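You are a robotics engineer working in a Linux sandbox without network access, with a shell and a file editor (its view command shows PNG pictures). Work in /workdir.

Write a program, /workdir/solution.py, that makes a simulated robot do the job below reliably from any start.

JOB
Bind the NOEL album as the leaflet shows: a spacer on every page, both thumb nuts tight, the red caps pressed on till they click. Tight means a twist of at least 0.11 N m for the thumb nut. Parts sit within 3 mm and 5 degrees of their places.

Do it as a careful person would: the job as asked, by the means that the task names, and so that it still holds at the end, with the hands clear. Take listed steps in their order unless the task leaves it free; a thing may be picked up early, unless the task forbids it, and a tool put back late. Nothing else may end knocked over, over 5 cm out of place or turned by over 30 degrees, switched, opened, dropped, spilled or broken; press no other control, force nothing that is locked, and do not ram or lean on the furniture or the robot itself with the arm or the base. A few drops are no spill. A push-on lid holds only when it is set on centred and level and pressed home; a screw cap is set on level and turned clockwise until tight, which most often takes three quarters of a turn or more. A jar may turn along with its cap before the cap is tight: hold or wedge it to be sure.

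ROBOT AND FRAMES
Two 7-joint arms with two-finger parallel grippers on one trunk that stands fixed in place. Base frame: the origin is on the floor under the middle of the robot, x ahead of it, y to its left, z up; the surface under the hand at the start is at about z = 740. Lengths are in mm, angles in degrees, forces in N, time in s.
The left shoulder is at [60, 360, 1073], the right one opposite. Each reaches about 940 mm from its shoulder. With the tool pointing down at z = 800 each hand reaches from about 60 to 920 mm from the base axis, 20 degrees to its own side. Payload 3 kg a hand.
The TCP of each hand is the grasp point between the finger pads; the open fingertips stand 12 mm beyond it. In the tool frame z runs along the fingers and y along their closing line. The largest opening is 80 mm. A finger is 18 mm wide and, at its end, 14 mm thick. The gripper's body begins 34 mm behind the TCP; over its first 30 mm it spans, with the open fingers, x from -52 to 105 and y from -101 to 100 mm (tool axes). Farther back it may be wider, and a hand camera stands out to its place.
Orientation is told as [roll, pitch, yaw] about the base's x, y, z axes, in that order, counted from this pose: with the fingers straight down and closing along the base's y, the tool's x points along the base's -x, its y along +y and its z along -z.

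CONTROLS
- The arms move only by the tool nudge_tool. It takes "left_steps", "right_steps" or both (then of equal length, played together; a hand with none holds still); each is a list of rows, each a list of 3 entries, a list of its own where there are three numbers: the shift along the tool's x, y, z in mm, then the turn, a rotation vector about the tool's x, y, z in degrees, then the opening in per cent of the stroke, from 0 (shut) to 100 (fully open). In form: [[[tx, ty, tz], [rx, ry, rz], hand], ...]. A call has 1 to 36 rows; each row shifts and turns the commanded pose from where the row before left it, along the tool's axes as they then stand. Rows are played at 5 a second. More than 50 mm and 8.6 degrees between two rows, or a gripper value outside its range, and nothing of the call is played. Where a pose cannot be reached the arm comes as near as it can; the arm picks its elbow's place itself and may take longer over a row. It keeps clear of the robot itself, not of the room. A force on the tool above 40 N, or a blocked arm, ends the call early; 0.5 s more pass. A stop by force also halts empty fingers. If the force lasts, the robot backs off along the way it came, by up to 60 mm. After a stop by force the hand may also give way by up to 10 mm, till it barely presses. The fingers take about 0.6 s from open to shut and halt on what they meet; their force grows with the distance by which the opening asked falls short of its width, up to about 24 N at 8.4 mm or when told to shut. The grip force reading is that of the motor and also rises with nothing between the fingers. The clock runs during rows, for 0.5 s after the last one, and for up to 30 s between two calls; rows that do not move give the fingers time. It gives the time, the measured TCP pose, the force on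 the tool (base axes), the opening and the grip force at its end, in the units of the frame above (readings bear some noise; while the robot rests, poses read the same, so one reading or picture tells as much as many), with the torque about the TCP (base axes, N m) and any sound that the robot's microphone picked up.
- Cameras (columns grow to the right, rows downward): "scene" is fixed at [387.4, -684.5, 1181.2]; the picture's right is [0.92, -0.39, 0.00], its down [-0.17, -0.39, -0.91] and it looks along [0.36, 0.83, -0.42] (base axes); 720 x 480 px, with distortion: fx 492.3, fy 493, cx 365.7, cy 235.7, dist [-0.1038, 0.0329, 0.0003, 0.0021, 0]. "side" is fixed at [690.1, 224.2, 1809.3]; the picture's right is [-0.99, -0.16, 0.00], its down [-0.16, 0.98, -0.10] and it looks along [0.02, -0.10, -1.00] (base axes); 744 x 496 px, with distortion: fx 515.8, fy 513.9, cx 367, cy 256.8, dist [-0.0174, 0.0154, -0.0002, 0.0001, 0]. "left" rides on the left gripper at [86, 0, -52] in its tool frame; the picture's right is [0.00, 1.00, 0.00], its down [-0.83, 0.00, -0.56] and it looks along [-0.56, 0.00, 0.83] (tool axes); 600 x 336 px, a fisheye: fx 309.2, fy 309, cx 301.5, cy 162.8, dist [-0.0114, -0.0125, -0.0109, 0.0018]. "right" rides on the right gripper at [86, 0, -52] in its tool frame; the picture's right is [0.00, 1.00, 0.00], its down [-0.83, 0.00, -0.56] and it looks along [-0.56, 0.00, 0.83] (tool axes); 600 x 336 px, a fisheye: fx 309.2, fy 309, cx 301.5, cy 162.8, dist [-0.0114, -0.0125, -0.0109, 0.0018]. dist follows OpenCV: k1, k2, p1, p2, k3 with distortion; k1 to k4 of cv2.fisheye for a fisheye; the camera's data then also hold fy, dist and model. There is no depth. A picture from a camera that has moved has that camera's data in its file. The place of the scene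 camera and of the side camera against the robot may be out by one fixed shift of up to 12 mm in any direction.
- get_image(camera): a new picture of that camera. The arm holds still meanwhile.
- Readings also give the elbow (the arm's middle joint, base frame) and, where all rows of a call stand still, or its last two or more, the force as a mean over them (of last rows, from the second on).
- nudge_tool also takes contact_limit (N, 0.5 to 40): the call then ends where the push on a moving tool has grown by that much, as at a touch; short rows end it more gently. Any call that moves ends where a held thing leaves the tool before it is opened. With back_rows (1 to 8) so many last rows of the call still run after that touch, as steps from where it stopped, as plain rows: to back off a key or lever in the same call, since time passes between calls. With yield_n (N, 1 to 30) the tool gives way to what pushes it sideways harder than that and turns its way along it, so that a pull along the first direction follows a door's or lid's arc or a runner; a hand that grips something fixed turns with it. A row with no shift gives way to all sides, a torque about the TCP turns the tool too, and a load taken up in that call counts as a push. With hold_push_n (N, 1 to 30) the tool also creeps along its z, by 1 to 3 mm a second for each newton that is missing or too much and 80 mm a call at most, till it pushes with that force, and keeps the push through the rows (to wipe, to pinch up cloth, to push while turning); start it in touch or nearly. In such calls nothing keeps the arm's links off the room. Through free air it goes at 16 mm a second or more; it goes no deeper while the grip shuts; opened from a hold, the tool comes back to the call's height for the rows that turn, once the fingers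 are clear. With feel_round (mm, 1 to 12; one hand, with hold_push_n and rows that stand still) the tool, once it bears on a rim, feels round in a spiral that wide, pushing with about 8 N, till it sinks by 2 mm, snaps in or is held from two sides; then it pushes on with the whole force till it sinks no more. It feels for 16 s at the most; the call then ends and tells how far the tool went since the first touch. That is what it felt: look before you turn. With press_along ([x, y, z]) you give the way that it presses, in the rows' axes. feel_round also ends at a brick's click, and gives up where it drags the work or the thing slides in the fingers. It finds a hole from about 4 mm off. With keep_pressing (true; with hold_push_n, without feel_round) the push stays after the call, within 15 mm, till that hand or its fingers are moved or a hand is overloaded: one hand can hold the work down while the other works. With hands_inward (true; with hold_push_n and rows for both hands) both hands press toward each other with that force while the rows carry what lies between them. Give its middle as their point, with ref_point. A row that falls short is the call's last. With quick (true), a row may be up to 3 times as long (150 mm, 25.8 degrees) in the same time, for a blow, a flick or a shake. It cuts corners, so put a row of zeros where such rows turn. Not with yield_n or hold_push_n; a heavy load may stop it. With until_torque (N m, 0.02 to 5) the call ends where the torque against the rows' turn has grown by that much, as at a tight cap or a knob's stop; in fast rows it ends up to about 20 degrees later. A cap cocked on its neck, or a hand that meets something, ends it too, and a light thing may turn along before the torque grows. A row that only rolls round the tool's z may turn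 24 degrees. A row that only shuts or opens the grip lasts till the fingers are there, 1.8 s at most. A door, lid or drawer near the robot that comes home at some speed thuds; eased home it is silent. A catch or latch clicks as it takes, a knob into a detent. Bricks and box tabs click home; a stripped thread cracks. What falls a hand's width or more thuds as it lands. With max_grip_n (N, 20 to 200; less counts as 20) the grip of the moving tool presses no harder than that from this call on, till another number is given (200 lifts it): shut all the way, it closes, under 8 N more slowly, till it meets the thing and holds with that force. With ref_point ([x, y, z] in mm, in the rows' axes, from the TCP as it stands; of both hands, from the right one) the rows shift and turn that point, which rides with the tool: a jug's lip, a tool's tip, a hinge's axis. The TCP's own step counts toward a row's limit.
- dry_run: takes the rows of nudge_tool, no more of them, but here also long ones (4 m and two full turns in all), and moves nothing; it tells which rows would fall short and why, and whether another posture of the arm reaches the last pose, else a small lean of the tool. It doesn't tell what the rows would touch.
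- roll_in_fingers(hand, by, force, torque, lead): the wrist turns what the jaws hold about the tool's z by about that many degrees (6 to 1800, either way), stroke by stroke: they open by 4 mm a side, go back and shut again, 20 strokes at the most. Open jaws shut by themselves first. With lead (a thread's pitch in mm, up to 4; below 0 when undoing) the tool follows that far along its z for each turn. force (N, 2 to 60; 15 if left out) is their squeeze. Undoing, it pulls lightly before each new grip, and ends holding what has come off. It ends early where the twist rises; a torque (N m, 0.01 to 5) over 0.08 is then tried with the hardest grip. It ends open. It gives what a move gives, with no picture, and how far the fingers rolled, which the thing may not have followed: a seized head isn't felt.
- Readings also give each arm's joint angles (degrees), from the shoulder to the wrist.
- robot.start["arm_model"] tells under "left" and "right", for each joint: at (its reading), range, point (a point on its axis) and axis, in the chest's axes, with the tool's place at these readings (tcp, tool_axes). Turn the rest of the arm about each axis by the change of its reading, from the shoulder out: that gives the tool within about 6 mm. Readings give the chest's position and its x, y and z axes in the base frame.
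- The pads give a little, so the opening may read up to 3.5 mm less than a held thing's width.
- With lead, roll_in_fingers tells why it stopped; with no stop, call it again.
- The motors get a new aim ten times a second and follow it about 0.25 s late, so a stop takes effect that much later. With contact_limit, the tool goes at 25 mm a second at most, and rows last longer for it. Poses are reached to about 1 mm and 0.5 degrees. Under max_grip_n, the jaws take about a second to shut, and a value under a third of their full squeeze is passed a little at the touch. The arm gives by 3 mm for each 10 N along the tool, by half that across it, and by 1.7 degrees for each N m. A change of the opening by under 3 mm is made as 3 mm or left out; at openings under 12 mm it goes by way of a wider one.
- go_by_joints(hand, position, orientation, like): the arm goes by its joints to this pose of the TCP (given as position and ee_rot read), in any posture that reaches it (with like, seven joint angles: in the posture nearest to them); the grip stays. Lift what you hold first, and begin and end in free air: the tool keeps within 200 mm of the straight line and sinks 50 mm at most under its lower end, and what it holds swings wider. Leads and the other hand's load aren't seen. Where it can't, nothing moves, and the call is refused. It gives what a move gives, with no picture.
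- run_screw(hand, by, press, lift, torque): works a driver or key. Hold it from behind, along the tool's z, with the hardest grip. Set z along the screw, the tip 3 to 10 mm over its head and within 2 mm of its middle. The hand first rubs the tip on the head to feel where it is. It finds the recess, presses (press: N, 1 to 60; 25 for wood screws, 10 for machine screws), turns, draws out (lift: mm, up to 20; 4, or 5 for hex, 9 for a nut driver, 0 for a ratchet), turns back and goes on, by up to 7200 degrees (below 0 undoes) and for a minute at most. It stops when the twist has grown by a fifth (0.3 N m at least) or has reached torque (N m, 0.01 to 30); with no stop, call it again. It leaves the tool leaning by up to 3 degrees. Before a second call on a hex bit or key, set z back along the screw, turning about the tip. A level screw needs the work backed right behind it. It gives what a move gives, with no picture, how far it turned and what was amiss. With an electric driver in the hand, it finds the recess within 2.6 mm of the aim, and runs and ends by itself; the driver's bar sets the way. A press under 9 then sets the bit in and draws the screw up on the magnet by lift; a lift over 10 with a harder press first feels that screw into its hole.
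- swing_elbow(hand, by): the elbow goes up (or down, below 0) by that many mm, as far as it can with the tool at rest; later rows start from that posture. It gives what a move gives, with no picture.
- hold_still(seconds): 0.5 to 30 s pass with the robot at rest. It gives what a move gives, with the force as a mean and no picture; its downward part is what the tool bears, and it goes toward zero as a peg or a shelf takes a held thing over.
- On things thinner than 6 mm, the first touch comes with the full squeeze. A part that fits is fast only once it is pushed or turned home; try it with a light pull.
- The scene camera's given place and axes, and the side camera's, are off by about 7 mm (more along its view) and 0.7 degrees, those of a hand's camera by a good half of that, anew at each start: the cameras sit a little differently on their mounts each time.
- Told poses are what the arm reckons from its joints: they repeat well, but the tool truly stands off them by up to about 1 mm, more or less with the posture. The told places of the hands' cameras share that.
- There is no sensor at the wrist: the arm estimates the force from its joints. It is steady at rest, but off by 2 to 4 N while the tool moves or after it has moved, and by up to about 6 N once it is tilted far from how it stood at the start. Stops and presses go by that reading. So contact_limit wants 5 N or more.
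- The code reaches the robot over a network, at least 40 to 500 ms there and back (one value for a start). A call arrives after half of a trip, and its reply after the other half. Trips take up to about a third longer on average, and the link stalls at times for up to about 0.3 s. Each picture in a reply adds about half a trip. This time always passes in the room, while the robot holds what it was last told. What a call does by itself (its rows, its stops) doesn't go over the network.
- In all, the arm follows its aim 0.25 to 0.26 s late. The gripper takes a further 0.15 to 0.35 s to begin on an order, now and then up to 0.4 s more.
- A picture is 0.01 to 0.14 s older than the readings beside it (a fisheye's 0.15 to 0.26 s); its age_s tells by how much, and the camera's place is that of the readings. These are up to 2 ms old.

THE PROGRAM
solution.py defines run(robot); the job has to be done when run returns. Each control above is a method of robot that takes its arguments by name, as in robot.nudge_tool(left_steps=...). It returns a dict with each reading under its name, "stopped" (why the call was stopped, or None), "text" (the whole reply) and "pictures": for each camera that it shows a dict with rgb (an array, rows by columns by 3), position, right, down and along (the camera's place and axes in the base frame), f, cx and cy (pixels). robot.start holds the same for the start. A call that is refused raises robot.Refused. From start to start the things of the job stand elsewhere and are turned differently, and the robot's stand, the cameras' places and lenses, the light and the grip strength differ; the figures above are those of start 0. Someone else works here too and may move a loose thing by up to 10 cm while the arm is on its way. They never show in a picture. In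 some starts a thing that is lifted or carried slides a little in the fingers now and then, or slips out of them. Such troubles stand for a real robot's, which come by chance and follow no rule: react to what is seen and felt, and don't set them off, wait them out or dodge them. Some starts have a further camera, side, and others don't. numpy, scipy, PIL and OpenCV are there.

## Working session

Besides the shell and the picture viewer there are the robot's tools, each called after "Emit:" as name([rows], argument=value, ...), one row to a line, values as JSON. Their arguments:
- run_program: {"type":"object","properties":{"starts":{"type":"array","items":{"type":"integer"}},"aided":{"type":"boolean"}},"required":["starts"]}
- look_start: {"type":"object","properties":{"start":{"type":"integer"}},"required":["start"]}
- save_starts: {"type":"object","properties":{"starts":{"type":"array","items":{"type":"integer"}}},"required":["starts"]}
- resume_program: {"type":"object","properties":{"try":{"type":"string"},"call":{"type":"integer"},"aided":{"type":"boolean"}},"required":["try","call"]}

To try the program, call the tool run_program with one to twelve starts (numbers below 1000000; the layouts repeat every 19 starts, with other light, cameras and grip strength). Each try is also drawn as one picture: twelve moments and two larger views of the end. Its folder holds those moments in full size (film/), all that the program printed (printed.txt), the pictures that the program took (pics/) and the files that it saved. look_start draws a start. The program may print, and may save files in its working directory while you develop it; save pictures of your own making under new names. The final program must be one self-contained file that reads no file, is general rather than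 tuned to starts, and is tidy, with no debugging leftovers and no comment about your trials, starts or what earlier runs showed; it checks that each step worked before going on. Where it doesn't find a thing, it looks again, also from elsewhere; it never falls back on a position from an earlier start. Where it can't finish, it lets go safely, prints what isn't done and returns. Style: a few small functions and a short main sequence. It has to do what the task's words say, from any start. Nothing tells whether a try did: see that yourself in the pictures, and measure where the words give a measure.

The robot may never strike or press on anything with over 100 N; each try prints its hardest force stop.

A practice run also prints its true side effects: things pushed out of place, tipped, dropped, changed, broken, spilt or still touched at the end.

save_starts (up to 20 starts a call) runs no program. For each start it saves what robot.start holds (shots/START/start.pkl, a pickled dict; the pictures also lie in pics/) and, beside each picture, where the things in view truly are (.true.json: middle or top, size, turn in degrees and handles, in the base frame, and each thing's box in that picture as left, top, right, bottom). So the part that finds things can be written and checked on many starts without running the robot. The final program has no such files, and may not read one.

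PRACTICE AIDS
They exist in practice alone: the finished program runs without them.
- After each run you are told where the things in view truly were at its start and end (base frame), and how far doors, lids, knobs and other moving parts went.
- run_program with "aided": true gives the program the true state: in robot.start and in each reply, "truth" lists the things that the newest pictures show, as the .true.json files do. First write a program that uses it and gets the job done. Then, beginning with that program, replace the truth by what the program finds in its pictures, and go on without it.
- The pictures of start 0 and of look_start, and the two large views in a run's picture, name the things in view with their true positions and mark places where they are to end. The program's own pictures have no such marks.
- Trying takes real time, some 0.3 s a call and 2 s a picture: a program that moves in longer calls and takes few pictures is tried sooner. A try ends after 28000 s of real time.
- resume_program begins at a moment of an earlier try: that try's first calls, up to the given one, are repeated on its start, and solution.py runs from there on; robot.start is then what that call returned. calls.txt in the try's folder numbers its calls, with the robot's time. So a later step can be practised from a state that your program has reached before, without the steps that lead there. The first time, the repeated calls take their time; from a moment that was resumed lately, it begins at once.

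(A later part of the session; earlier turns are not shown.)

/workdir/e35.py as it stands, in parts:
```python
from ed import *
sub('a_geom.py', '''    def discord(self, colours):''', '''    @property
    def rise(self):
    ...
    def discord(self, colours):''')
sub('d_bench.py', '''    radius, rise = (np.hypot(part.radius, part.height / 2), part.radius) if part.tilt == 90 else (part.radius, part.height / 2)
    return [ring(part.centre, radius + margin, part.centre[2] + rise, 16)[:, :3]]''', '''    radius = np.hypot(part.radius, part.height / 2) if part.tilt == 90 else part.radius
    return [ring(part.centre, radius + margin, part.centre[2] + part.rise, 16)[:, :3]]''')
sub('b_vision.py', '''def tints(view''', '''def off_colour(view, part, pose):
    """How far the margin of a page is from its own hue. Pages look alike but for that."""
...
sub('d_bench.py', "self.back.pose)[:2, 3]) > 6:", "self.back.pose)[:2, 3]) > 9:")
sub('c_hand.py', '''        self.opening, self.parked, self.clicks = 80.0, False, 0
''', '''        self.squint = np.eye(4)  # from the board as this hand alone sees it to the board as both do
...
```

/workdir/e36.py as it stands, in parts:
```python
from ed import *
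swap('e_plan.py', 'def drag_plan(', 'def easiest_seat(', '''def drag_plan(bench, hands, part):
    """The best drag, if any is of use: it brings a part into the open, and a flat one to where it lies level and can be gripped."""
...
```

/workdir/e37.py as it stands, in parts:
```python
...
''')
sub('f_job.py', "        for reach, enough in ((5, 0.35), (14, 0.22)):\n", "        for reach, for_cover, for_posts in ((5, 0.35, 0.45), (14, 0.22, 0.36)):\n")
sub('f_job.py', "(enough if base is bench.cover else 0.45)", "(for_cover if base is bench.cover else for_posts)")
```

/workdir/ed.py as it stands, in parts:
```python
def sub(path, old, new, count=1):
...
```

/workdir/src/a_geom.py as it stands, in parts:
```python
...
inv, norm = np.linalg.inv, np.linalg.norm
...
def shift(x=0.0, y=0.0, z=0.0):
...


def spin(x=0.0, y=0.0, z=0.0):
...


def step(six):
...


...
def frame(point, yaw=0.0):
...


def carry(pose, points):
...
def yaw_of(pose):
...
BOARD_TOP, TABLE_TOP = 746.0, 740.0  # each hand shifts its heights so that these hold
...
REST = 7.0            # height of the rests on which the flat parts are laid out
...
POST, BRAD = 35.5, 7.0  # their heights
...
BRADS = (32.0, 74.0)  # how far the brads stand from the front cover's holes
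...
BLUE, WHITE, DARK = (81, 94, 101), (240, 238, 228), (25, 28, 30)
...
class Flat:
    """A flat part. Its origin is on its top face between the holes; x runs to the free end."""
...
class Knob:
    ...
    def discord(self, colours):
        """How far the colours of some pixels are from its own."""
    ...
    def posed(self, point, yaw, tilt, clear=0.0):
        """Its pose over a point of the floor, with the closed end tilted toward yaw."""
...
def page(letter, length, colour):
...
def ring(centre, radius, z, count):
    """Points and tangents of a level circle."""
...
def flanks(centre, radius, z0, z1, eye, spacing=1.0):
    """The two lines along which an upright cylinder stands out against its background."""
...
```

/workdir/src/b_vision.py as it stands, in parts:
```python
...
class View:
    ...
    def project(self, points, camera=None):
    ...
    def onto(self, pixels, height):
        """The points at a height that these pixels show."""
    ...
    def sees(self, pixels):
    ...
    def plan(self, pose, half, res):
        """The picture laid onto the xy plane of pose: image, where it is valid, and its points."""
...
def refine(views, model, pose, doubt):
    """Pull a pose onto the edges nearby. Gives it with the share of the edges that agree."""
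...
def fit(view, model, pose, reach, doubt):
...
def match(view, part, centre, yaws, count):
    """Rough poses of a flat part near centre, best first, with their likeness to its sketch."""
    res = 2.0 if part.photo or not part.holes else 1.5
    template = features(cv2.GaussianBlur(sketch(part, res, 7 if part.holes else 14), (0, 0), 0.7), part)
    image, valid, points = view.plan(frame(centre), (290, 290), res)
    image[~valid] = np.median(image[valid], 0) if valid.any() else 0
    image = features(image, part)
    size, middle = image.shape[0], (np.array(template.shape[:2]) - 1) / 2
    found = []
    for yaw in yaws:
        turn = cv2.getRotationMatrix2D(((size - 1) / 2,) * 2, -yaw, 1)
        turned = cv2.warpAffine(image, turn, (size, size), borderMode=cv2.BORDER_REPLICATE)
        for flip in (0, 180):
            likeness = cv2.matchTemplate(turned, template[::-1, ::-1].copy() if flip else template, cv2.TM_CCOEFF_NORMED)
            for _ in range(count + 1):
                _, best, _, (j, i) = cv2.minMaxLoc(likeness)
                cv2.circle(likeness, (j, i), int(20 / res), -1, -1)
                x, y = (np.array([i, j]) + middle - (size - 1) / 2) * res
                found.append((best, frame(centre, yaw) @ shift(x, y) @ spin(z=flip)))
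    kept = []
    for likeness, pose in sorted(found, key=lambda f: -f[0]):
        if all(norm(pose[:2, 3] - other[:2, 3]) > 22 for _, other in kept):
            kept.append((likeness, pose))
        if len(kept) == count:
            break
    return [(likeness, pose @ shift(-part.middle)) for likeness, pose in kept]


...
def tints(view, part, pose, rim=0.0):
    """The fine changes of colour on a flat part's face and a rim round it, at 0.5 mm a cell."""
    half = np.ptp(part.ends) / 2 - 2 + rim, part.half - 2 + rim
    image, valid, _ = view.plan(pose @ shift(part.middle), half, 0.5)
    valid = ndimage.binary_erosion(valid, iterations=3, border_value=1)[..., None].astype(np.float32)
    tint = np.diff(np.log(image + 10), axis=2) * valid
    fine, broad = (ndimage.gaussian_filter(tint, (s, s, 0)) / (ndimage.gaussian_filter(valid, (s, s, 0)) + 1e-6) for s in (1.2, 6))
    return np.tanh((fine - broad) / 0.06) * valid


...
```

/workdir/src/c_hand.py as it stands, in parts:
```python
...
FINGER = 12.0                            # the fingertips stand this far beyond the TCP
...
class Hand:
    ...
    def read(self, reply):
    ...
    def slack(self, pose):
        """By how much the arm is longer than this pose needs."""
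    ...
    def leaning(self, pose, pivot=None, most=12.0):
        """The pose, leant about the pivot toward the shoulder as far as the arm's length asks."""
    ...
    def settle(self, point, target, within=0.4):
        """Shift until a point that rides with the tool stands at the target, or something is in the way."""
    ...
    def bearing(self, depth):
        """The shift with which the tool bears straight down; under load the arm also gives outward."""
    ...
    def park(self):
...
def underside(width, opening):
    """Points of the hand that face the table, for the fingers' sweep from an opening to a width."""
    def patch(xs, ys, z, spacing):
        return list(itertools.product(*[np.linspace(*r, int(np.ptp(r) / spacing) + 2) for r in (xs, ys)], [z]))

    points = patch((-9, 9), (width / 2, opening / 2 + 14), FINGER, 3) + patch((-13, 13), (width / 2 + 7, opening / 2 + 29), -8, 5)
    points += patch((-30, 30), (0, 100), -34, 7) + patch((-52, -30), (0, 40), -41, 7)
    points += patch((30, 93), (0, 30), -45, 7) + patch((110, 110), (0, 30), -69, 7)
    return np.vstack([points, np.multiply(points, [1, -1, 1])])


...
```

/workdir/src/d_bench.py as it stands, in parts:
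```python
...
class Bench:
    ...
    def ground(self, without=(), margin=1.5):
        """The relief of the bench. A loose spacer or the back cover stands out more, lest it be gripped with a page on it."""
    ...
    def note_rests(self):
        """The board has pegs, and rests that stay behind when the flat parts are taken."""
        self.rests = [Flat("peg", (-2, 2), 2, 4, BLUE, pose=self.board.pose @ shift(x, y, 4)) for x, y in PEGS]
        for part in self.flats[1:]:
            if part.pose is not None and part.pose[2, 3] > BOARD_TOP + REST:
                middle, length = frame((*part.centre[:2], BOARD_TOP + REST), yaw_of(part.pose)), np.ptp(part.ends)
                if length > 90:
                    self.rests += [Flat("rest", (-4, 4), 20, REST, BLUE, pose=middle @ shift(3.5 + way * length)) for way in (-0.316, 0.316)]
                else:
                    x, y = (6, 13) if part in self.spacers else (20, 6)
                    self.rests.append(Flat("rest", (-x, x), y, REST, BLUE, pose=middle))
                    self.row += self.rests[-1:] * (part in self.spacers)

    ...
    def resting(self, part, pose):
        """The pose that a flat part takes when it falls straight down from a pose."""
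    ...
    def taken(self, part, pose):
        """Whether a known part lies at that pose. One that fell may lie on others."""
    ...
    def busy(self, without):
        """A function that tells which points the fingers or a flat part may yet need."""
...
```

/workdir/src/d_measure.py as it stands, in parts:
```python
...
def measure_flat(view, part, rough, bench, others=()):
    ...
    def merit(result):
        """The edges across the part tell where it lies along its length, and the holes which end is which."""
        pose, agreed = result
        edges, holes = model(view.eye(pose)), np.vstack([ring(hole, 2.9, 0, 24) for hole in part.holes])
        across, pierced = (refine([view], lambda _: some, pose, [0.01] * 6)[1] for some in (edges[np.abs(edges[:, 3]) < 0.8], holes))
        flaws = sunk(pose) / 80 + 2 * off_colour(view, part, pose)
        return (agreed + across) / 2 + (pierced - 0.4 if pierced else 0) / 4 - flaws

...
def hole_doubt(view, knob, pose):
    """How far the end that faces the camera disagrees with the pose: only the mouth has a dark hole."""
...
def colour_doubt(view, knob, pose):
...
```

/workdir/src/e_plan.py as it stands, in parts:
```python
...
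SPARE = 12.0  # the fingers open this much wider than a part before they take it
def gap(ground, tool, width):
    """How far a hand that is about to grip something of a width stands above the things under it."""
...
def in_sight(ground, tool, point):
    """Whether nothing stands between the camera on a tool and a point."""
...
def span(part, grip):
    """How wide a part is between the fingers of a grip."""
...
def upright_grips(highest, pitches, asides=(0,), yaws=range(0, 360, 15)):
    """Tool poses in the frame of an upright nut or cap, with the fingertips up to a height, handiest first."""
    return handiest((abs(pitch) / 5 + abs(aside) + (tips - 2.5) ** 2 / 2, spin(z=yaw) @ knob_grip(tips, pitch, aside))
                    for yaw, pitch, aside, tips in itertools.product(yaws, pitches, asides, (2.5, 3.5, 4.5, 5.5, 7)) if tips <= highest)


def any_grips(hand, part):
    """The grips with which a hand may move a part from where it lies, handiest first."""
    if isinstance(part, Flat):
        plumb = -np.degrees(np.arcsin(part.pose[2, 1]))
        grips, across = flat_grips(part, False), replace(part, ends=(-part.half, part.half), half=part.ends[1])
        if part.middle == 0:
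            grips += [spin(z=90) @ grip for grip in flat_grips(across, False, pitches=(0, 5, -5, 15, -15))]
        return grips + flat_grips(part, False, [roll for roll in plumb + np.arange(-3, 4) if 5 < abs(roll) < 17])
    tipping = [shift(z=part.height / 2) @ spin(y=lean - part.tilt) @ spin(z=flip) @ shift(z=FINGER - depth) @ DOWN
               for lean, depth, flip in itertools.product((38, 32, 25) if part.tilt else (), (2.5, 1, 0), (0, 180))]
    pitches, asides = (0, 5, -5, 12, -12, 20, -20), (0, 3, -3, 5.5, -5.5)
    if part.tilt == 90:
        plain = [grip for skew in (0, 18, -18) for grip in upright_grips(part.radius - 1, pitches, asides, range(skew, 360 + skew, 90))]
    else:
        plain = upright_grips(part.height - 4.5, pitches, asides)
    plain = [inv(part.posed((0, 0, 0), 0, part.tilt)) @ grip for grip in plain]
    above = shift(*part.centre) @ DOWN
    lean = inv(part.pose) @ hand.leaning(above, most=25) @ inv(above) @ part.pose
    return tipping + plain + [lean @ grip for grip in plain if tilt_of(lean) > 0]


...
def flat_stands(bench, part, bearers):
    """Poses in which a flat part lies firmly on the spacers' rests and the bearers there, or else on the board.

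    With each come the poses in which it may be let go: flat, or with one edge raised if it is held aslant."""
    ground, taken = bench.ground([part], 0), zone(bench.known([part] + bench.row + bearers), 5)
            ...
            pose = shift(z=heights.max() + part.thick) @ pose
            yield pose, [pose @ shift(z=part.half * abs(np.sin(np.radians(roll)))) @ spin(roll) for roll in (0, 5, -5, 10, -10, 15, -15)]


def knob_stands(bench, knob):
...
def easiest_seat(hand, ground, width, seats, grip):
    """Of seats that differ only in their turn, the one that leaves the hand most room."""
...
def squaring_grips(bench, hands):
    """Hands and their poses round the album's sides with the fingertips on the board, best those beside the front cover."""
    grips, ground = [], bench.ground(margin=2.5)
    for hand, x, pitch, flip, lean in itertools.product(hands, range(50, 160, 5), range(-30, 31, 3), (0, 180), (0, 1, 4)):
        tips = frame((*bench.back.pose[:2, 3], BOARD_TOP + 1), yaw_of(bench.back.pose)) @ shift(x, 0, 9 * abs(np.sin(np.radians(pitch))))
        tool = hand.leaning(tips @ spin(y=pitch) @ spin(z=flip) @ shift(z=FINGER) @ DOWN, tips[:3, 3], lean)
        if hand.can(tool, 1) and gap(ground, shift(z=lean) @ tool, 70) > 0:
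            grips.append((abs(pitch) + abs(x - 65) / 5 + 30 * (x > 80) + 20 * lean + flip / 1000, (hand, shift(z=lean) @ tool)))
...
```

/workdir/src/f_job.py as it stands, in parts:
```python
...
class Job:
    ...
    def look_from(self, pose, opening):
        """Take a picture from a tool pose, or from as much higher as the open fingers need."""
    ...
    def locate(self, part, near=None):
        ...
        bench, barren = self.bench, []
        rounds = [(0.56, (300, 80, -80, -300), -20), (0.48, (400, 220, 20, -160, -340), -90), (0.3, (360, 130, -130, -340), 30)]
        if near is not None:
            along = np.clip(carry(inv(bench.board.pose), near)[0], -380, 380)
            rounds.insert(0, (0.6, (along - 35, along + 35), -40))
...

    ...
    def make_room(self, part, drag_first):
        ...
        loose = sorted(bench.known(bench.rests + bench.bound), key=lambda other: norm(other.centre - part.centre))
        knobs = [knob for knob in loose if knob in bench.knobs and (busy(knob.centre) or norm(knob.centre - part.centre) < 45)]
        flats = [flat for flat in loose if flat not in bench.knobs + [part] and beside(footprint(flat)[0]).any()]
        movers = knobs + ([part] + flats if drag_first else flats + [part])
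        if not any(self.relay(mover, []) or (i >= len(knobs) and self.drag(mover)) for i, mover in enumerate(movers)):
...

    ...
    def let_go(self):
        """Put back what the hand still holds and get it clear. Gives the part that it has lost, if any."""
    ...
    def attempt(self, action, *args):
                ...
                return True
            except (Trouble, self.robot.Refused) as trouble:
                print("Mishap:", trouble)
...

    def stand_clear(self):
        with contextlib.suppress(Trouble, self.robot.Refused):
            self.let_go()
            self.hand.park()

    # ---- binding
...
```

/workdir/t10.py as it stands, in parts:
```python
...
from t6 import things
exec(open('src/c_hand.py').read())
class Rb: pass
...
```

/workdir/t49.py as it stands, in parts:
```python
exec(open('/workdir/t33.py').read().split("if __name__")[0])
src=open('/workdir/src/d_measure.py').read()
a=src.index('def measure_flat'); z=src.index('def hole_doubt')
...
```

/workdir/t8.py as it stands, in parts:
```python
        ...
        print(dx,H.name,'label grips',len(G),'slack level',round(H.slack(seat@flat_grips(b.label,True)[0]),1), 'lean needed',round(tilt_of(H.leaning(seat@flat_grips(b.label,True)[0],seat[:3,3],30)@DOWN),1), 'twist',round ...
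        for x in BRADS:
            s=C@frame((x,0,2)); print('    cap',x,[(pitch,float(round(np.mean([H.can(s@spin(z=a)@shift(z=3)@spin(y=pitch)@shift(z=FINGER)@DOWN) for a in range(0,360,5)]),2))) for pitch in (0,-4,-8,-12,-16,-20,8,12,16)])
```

```bash
cd /workdir; rm -rf src_bak_043; cp -r src src_bak_043; cat > e43.py <<'EOF'
def put(file, line, text):
    EDITS.setdefault(file, {})[line] = text.strip('\n')
EDITS = {}
put('a_geom.py',245,'''
        for x in BRADS:
            pieces += [flanks(np.array([x, 0]), 2.2, 0.5, BRAD - 1, eye), ring((x, 0), 1.6, BRAD, 12)]''')
put('b_vision.py',233,'''
    fine, broad = (ndimage.gaussian_filter(tint, (s, s, 0)) / (ndimage.gaussian_filter(valid, (s, s, 0)) + 1e-6)
                   for s in (1.2, 6))''')
put('c_hand.py',58,'''
        crossing = -self.side * pose[1, 3]
        return self.slack(pose) >= 6 - 2 * leeway and wrist <= 156 + 4 * leeway and crossing < 205 + 5 * leeway''')
put('c_hand.py',171,'''
    points = patch((-9, 9), (width / 2, opening / 2 + 14), FINGER, 3)
    points += patch((-13, 13), (width / 2 + 7, opening / 2 + 29), -8, 5)''')
put('c_hand.py',201,'''
        grid, mount = lattice @ step(x[6:]), step(x[:6])
        return np.concatenate([(view.project(carry(grid, nodes), view.camera @ mount) - pixels).ravel()''')
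put('d_bench.py',56,'''
        """The relief of the bench. A loose spacer or the back cover stands out more, lest it be gripped with a page."""''')
put('d_bench.py',70,'''
        around = np.vstack([ring(point, radius, 0, 12) for radius in (3, 6, 9, 12)])
        heights, counts = np.unique(ground(around).round(), return_counts=True)''')
put('d_bench.py',80,'''
                    self.rests += [Flat("rest", (-4, 4), 20, REST, BLUE, pose=middle @ shift(3.5 + way * length))
                                   for way in (-0.316, 0.316)]''')
put('d_bench.py',94,'''
        xs, ys = np.arange(*part.ends, 2.0) - part.middle, np.arange(1 - part.half, part.half, 2.0)
        local = np.array(list(itertools.product(xs, ys)))''')
put('d_bench.py',96,'''
        bounds = [(0, None), (-0.5, 0.5), (-0.5, 0.5)]
        z, along, across = optimize.linprog([1, 0, 0], -np.c_[np.ones(len(local)), local], -heights, bounds=bounds).x''')
put('d_bench.py',138,'''
            loose = [other for other in others if other not in self.bound]
            return part in self.spacers and any(norm((other.pose - pose)[:2, 3]) < 12 for other in loose)''')
put('d_bench.py',147,'''
            centre = view.onto([view.lens["cx"], view.lens["cy"]], BOARD_TOP + 8)
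            image, valid, points = view.plan(frame(centre), (260, 300), 1.0)''')
put('d_bench.py',156,'''
                hidden = not bare.sees(pixel)[0]
                doubt = 1.5 * knob.discord(image[tuple((cell + disc).T)]) + 0.1 * slant ** 2 + 0.3 * hidden''')
put('d_measure.py',17,'''
        across, pierced = (refine([view], lambda _: some, pose, [0.01] * 6)[1]
                           for some in (edges[np.abs(edges[:, 3]) < 0.8], holes))''')
put('d_measure.py',26,'''
        guesses.append(bench.resting(part, results[0][0]))
        results += [fit(view, model, guess, (6, 6, 0, 0, 0, 3), doubt) for guess in guesses]''')
put('d_measure.py',55,'''
        reach = (0, 12, 12, 0, 0, 0) if tilt == 90 else (12, 12, 0, 0, 0, 0)
        doubt = (0.7, 8, 8, 10, 0.1, 0.1) if tilt == 90 else (8, 8, 0.7, 0.1, 0.1, 0.1)''')
put('d_measure.py',57,'''
            guess = knob.posed((*centre[:2], floor), yaw_of(rough @ spin(y=-was)) + turn, tilt)
            pose, agreed = fit(view, model, guess, reach, doubt)''')
put('d_measure.py',59,'''
                toppled = tilt == 90 != was
                flaws = 0.3 * hole_doubt(view, knob, pose) + 1.5 * colour_doubt(view, knob, pose) + 0.09 * toppled''')
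put('e_plan.py',23,'''
    best = max(poses, key=lambda pose: (abs(hand.twist(pose)) <= 156, in_sight(ground, pose, point + [0, 0, 5])))
    return hand.leaning(best, most=25)''')
put('e_plan.py',59,'''
                    for yaw, pitch, aside, tips in itertools.product(yaws, pitches, asides, (2.5, 3.5, 4.5, 5.5, 7))
                    if tips <= highest)''')
put('e_plan.py',74,'''
        plain = [grip for skew in (0, 18, -18)
                 for grip in upright_grips(part.radius - 1, pitches, asides, range(skew, 360 + skew, 90))]''')
put('e_plan.py',90,'''
        pitches = [pitch for pitch, share in shares.items() if share >= 0.7 * max(shares.values())]
        return upright_grips(part.height - 5, pitches)''')
put('e_plan.py',123,'''
        firm = (bearing[:, :2].min(0) <= np.negative(margin)).all() and (bearing[:, :2].max(0) >= margin).all()
        if firm and not taken(points).any():''')
put('e_plan.py',125,'''
            yield pose, [pose @ shift(z=part.half * abs(np.sin(np.radians(roll)))) @ spin(roll)
                         for roll in (0, 5, -5, 10, -10, 15, -15)]''')
put('e_plan.py',131,'''
    One that lies or stands on its head is let go leaning, so that it tips a quarter turn, or else as it is."""''')
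put('e_plan.py',147,'''
        turned = [part.pose @ spin(z=yaw) for yaw in range(0, 360, 15)]
        part.pose = easiest_seat(hands[0], ground, part.width, turned, any_grips(hands[0], part)[0])''')
put('e_plan.py',173,'''
    """Free ways to slide a part, shortest first, each with a hand and the pose of its shut fingers on the part."""''')
put('e_plan.py',192,'''
    """The best drag, if any is of use: it brings a part into the open, and a flat one to where it can be gripped."""''')
put('e_plan.py',216,'''
        twist = abs(hand.twist(tool))
        return min(hand.slack(tool), 9) - twist / 100 - 50 * (twist > 150) + 5 * min(gap(ground, tool, width), 0)''')
put('e_plan.py',246,'''
        tips = album @ shift(x, 0, 9 * abs(np.sin(np.radians(pitch))))''')
put('e_plan.py',249,'''
            cost = abs(pitch) + abs(x - 65) / 5 + 30 * (x > 80) + 20 * lean + flip / 1000
            grips.append((cost, (hand, shift(z=lean) @ tool)))''')
put('f_job.py',114,'''
        rounds = [(0.56, (300, 80, -80, -300), -20), (0.48, (400, 220, 20, -160, -340), -90),
                  (0.3, (360, 130, -130, -340), 30)]''')
put('f_job.py',154,'''
            opening = span(part, grip) + SPARE if isinstance(part, Flat) else 45
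            view = self.look_from(hand.leaning(shift(z=30) @ before @ grip), opening)''')
put('f_job.py',175,'''
            shallow = isinstance(part, Flat) and carry(grip, [0, 0, FINGER])[2] > -3
            hand.settle([0, 0, 0], goal[:3, 3], 0.25 if shallow else 0.7)''')
put('f_job.py',251,'''
        knobs = [knob for knob in loose
                 if knob in bench.knobs and (busy(knob.centre) or norm(knob.centre - part.centre) < 45)]''')
put('f_job.py',403,'''
        """Even up the pages, which have play on the posts: close the fingers on the lower and then the upper ones."""''')
put('f_job.py',494,'''
        """Screw a thumb nut down until two more turns hardly lower it and the hand feels more twist than is asked."""''')
put('f_job.py',531,'''
            sides = [seat @ spin(z=turn + flip) for flip in (0, 180)]
            side = easiest_seat(hand, self.bench.ground([cap]), cap.width, sides, grip)''')
for file, edits in EDITS.items():
    L = open('src/' + file).read().split('\n')
    for n, text in edits.items():
        assert len(L[n - 1]) > 125, (file, n)
        L[n - 1] = text
    open('src/' + file, 'w').write('\n'.join(L))
from ed import *
sub('e_plan.py','''    grips, ground = [], bench.ground(margin=2.5)
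    for hand, x, pitch, flip, lean in itertools.product(hands, range(50, 160, 5), range(-30, 31, 3), (0, 180), (0, 1, 4)):
''','''    grips, ground = [], bench.ground(margin=2.5)
    album = frame((*bench.back.pose[:2, 3], BOARD_TOP + 1), yaw_of(bench.back.pose))
    choices = itertools.product(hands, range(50, 160, 5), range(-30, 31, 3), (0, 180), (0, 1, 4))
    for hand, x, pitch, flip, lean in choices:
''',1)
sub('b_vision.py','image, valid, points = view.plan(frame(centre), (290, 290), res)','image, valid, _ = view.plan(frame(centre), (290, 290), res)',1)
sub('f_job.py','except (Trouble, self.robot.Refused) as trouble:','except Exception as trouble:  # also a refused call, or a picture in which nothing can be measured',1)
sub('f_job.py','''        with contextlib.suppress(Trouble, self.robot.Refused):
            self.let_go()
            self.hand.park()
''','''        with contextlib.suppress(Exception):
            self.let_go()
        with contextlib.suppress(Exception):
            self.hand.park()
''',1)
s=open('src/c_hand.py').read().rstrip('\n')+'\n'; open('src/c_hand.py','w').write(s)
EOF
python3 e43.py; ./build.sh final; python3 lint.py; grep -n "# ----" -B3 solution.py | head -60 | cut -c1-60 | tr '\n' '|'; grep -n -i -E "start [0-9]|trial|earlier run|debug|print\(" solution.py
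```

```text
1948 solution.py
long sketch 26
long refine 27
long match 25
long calibrate 32
long measure_flat 28
long pick 27
over 130: 0 over 120: 22 max 125
[]
17-    """A step did not go as planned."""|18-|19-|20:# -------------------------------------------------------|--|79-DOWN = spin(y=180)  # turns a frame with z up into a tool|80-|81-|82:# -------------------------------------------------------|--|300-    return cv2.resize(picture, tuple(size[::-1]), interp|301-|302-|303:# ------------------------------------------------------|--|562-                 for radii in ((6.5, 7.5, 8.5), (-6.5, -|563-    return cv2.GaussianBlur(np.mean(arcs, 0), (0, 0), 0.|564-|565:# ------------------------------------------------------|--|807-    return pose @ shift(*phase[:2] * GRID / (2 * np.pi))|808-|809-|810:# ------------------------------------------------------|--|1007-        return sorted(points, key=lambda point: point[0|1008-|1009-|1010:# -----------------------------------------------------|--|1108-    return fit(view, edges_of(part), part.pose @ shift(|1109-|1110-|1111:# -----------------------------------------------------|--|1369-    return handiest(grips)|1370-|1371-|1372:# -----------------------------------------------------|--|1416-        self.go(shift(z=max(0, 4 - gap(self.bench.groun|1417-        return self.hand.look()|1418-|1419:    # ---- finding things|--|1532-        change = six_of(inv(before) @ part.pose)|1533-        return norm(change[:3]) < 7 and norm(change[3:]|1534-|1535:    # ---- moving things|--|1645-                self.make_room(part, drag_first=tries %|1646-        raise Trouble(f"the {part.name} could not be fe|1647-|1648:    # ---- mishaps|--|1685-        with contextlib.suppress(Exception):|1686-            self.hand.park()|1687-|1688:    #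 ---- binding|1277:def footprint(part):
1290:    rim, outward, spots = footprint(part)
1311:    rim, grips = footprint(part)[0], flat_grips(part, False, (0, 4.5, -4.5), [0]) if isinstance(part, Flat) else []
1625:        flats = [flat for flat in loose if flat not in bench.knobs + [part] and beside(footprint(flat)[0]).any()]
1679:                print("Mishap:", trouble)
1948:    print("Not done: " + ", ".join(name for name, *_ in steps) if steps else "The album is bound.")
```

```bash
cd /workdir && cat build.sh && tail -c 200 src/b_vision.py | cat -A | tail -5 && head -5 src/c_hand.py && wc -l solution.py
```

```text
#!/bin/bash
# build.sh [dev|final] [extra files]
cd /workdir; m=$1; shift
if [ "$m" = final ]; then cat src/[a-h]_*.py > solution.py; else cat src/[a-h]_*.py src/z_dev.py "$@" > solution.py; fi
python3 -c "exec(compile(open('solution.py').read(),'solution.py','exec'))" && wc -l solution.py
oll(strength, (round(r * x), round(r * y)), (0, 1)) for r in radii], 0)$
                 for radii in ((6.5, 7.5, 8.5), (-6.5, -7.5, -8.5))]$
    return cv2.GaussianBlur(np.mean(arcs, 0), (0, 0), 0.8)$

# ------------------------------------------------------------------ the hands

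ARM, WRIST, OFFSET = 719.4, 207.0, 88.0  # shoulder to wrist; wrist to TCP along and across the tool
FINGER = 12.0                            # the fingertips stand this far beyond the TCP
1948 solution.py
```

```bash
cd /workdir && echo "" >> src/b_vision.py && ./build.sh final && python3 lint.py; grep -n -B3 "the hands$" solution.py | head
```

```text
1949 solution.py
long sketch 26
long refine 27
long match 25
long calibrate 32
long measure_flat 28
long pick 27
over 130: 0 over 120: 22 max 125
[]
563-    return cv2.GaussianBlur(np.mean(arcs, 0), (0, 0), 0.8)
564-
565-
566:# ------------------------------------------------------------------ the hands
```

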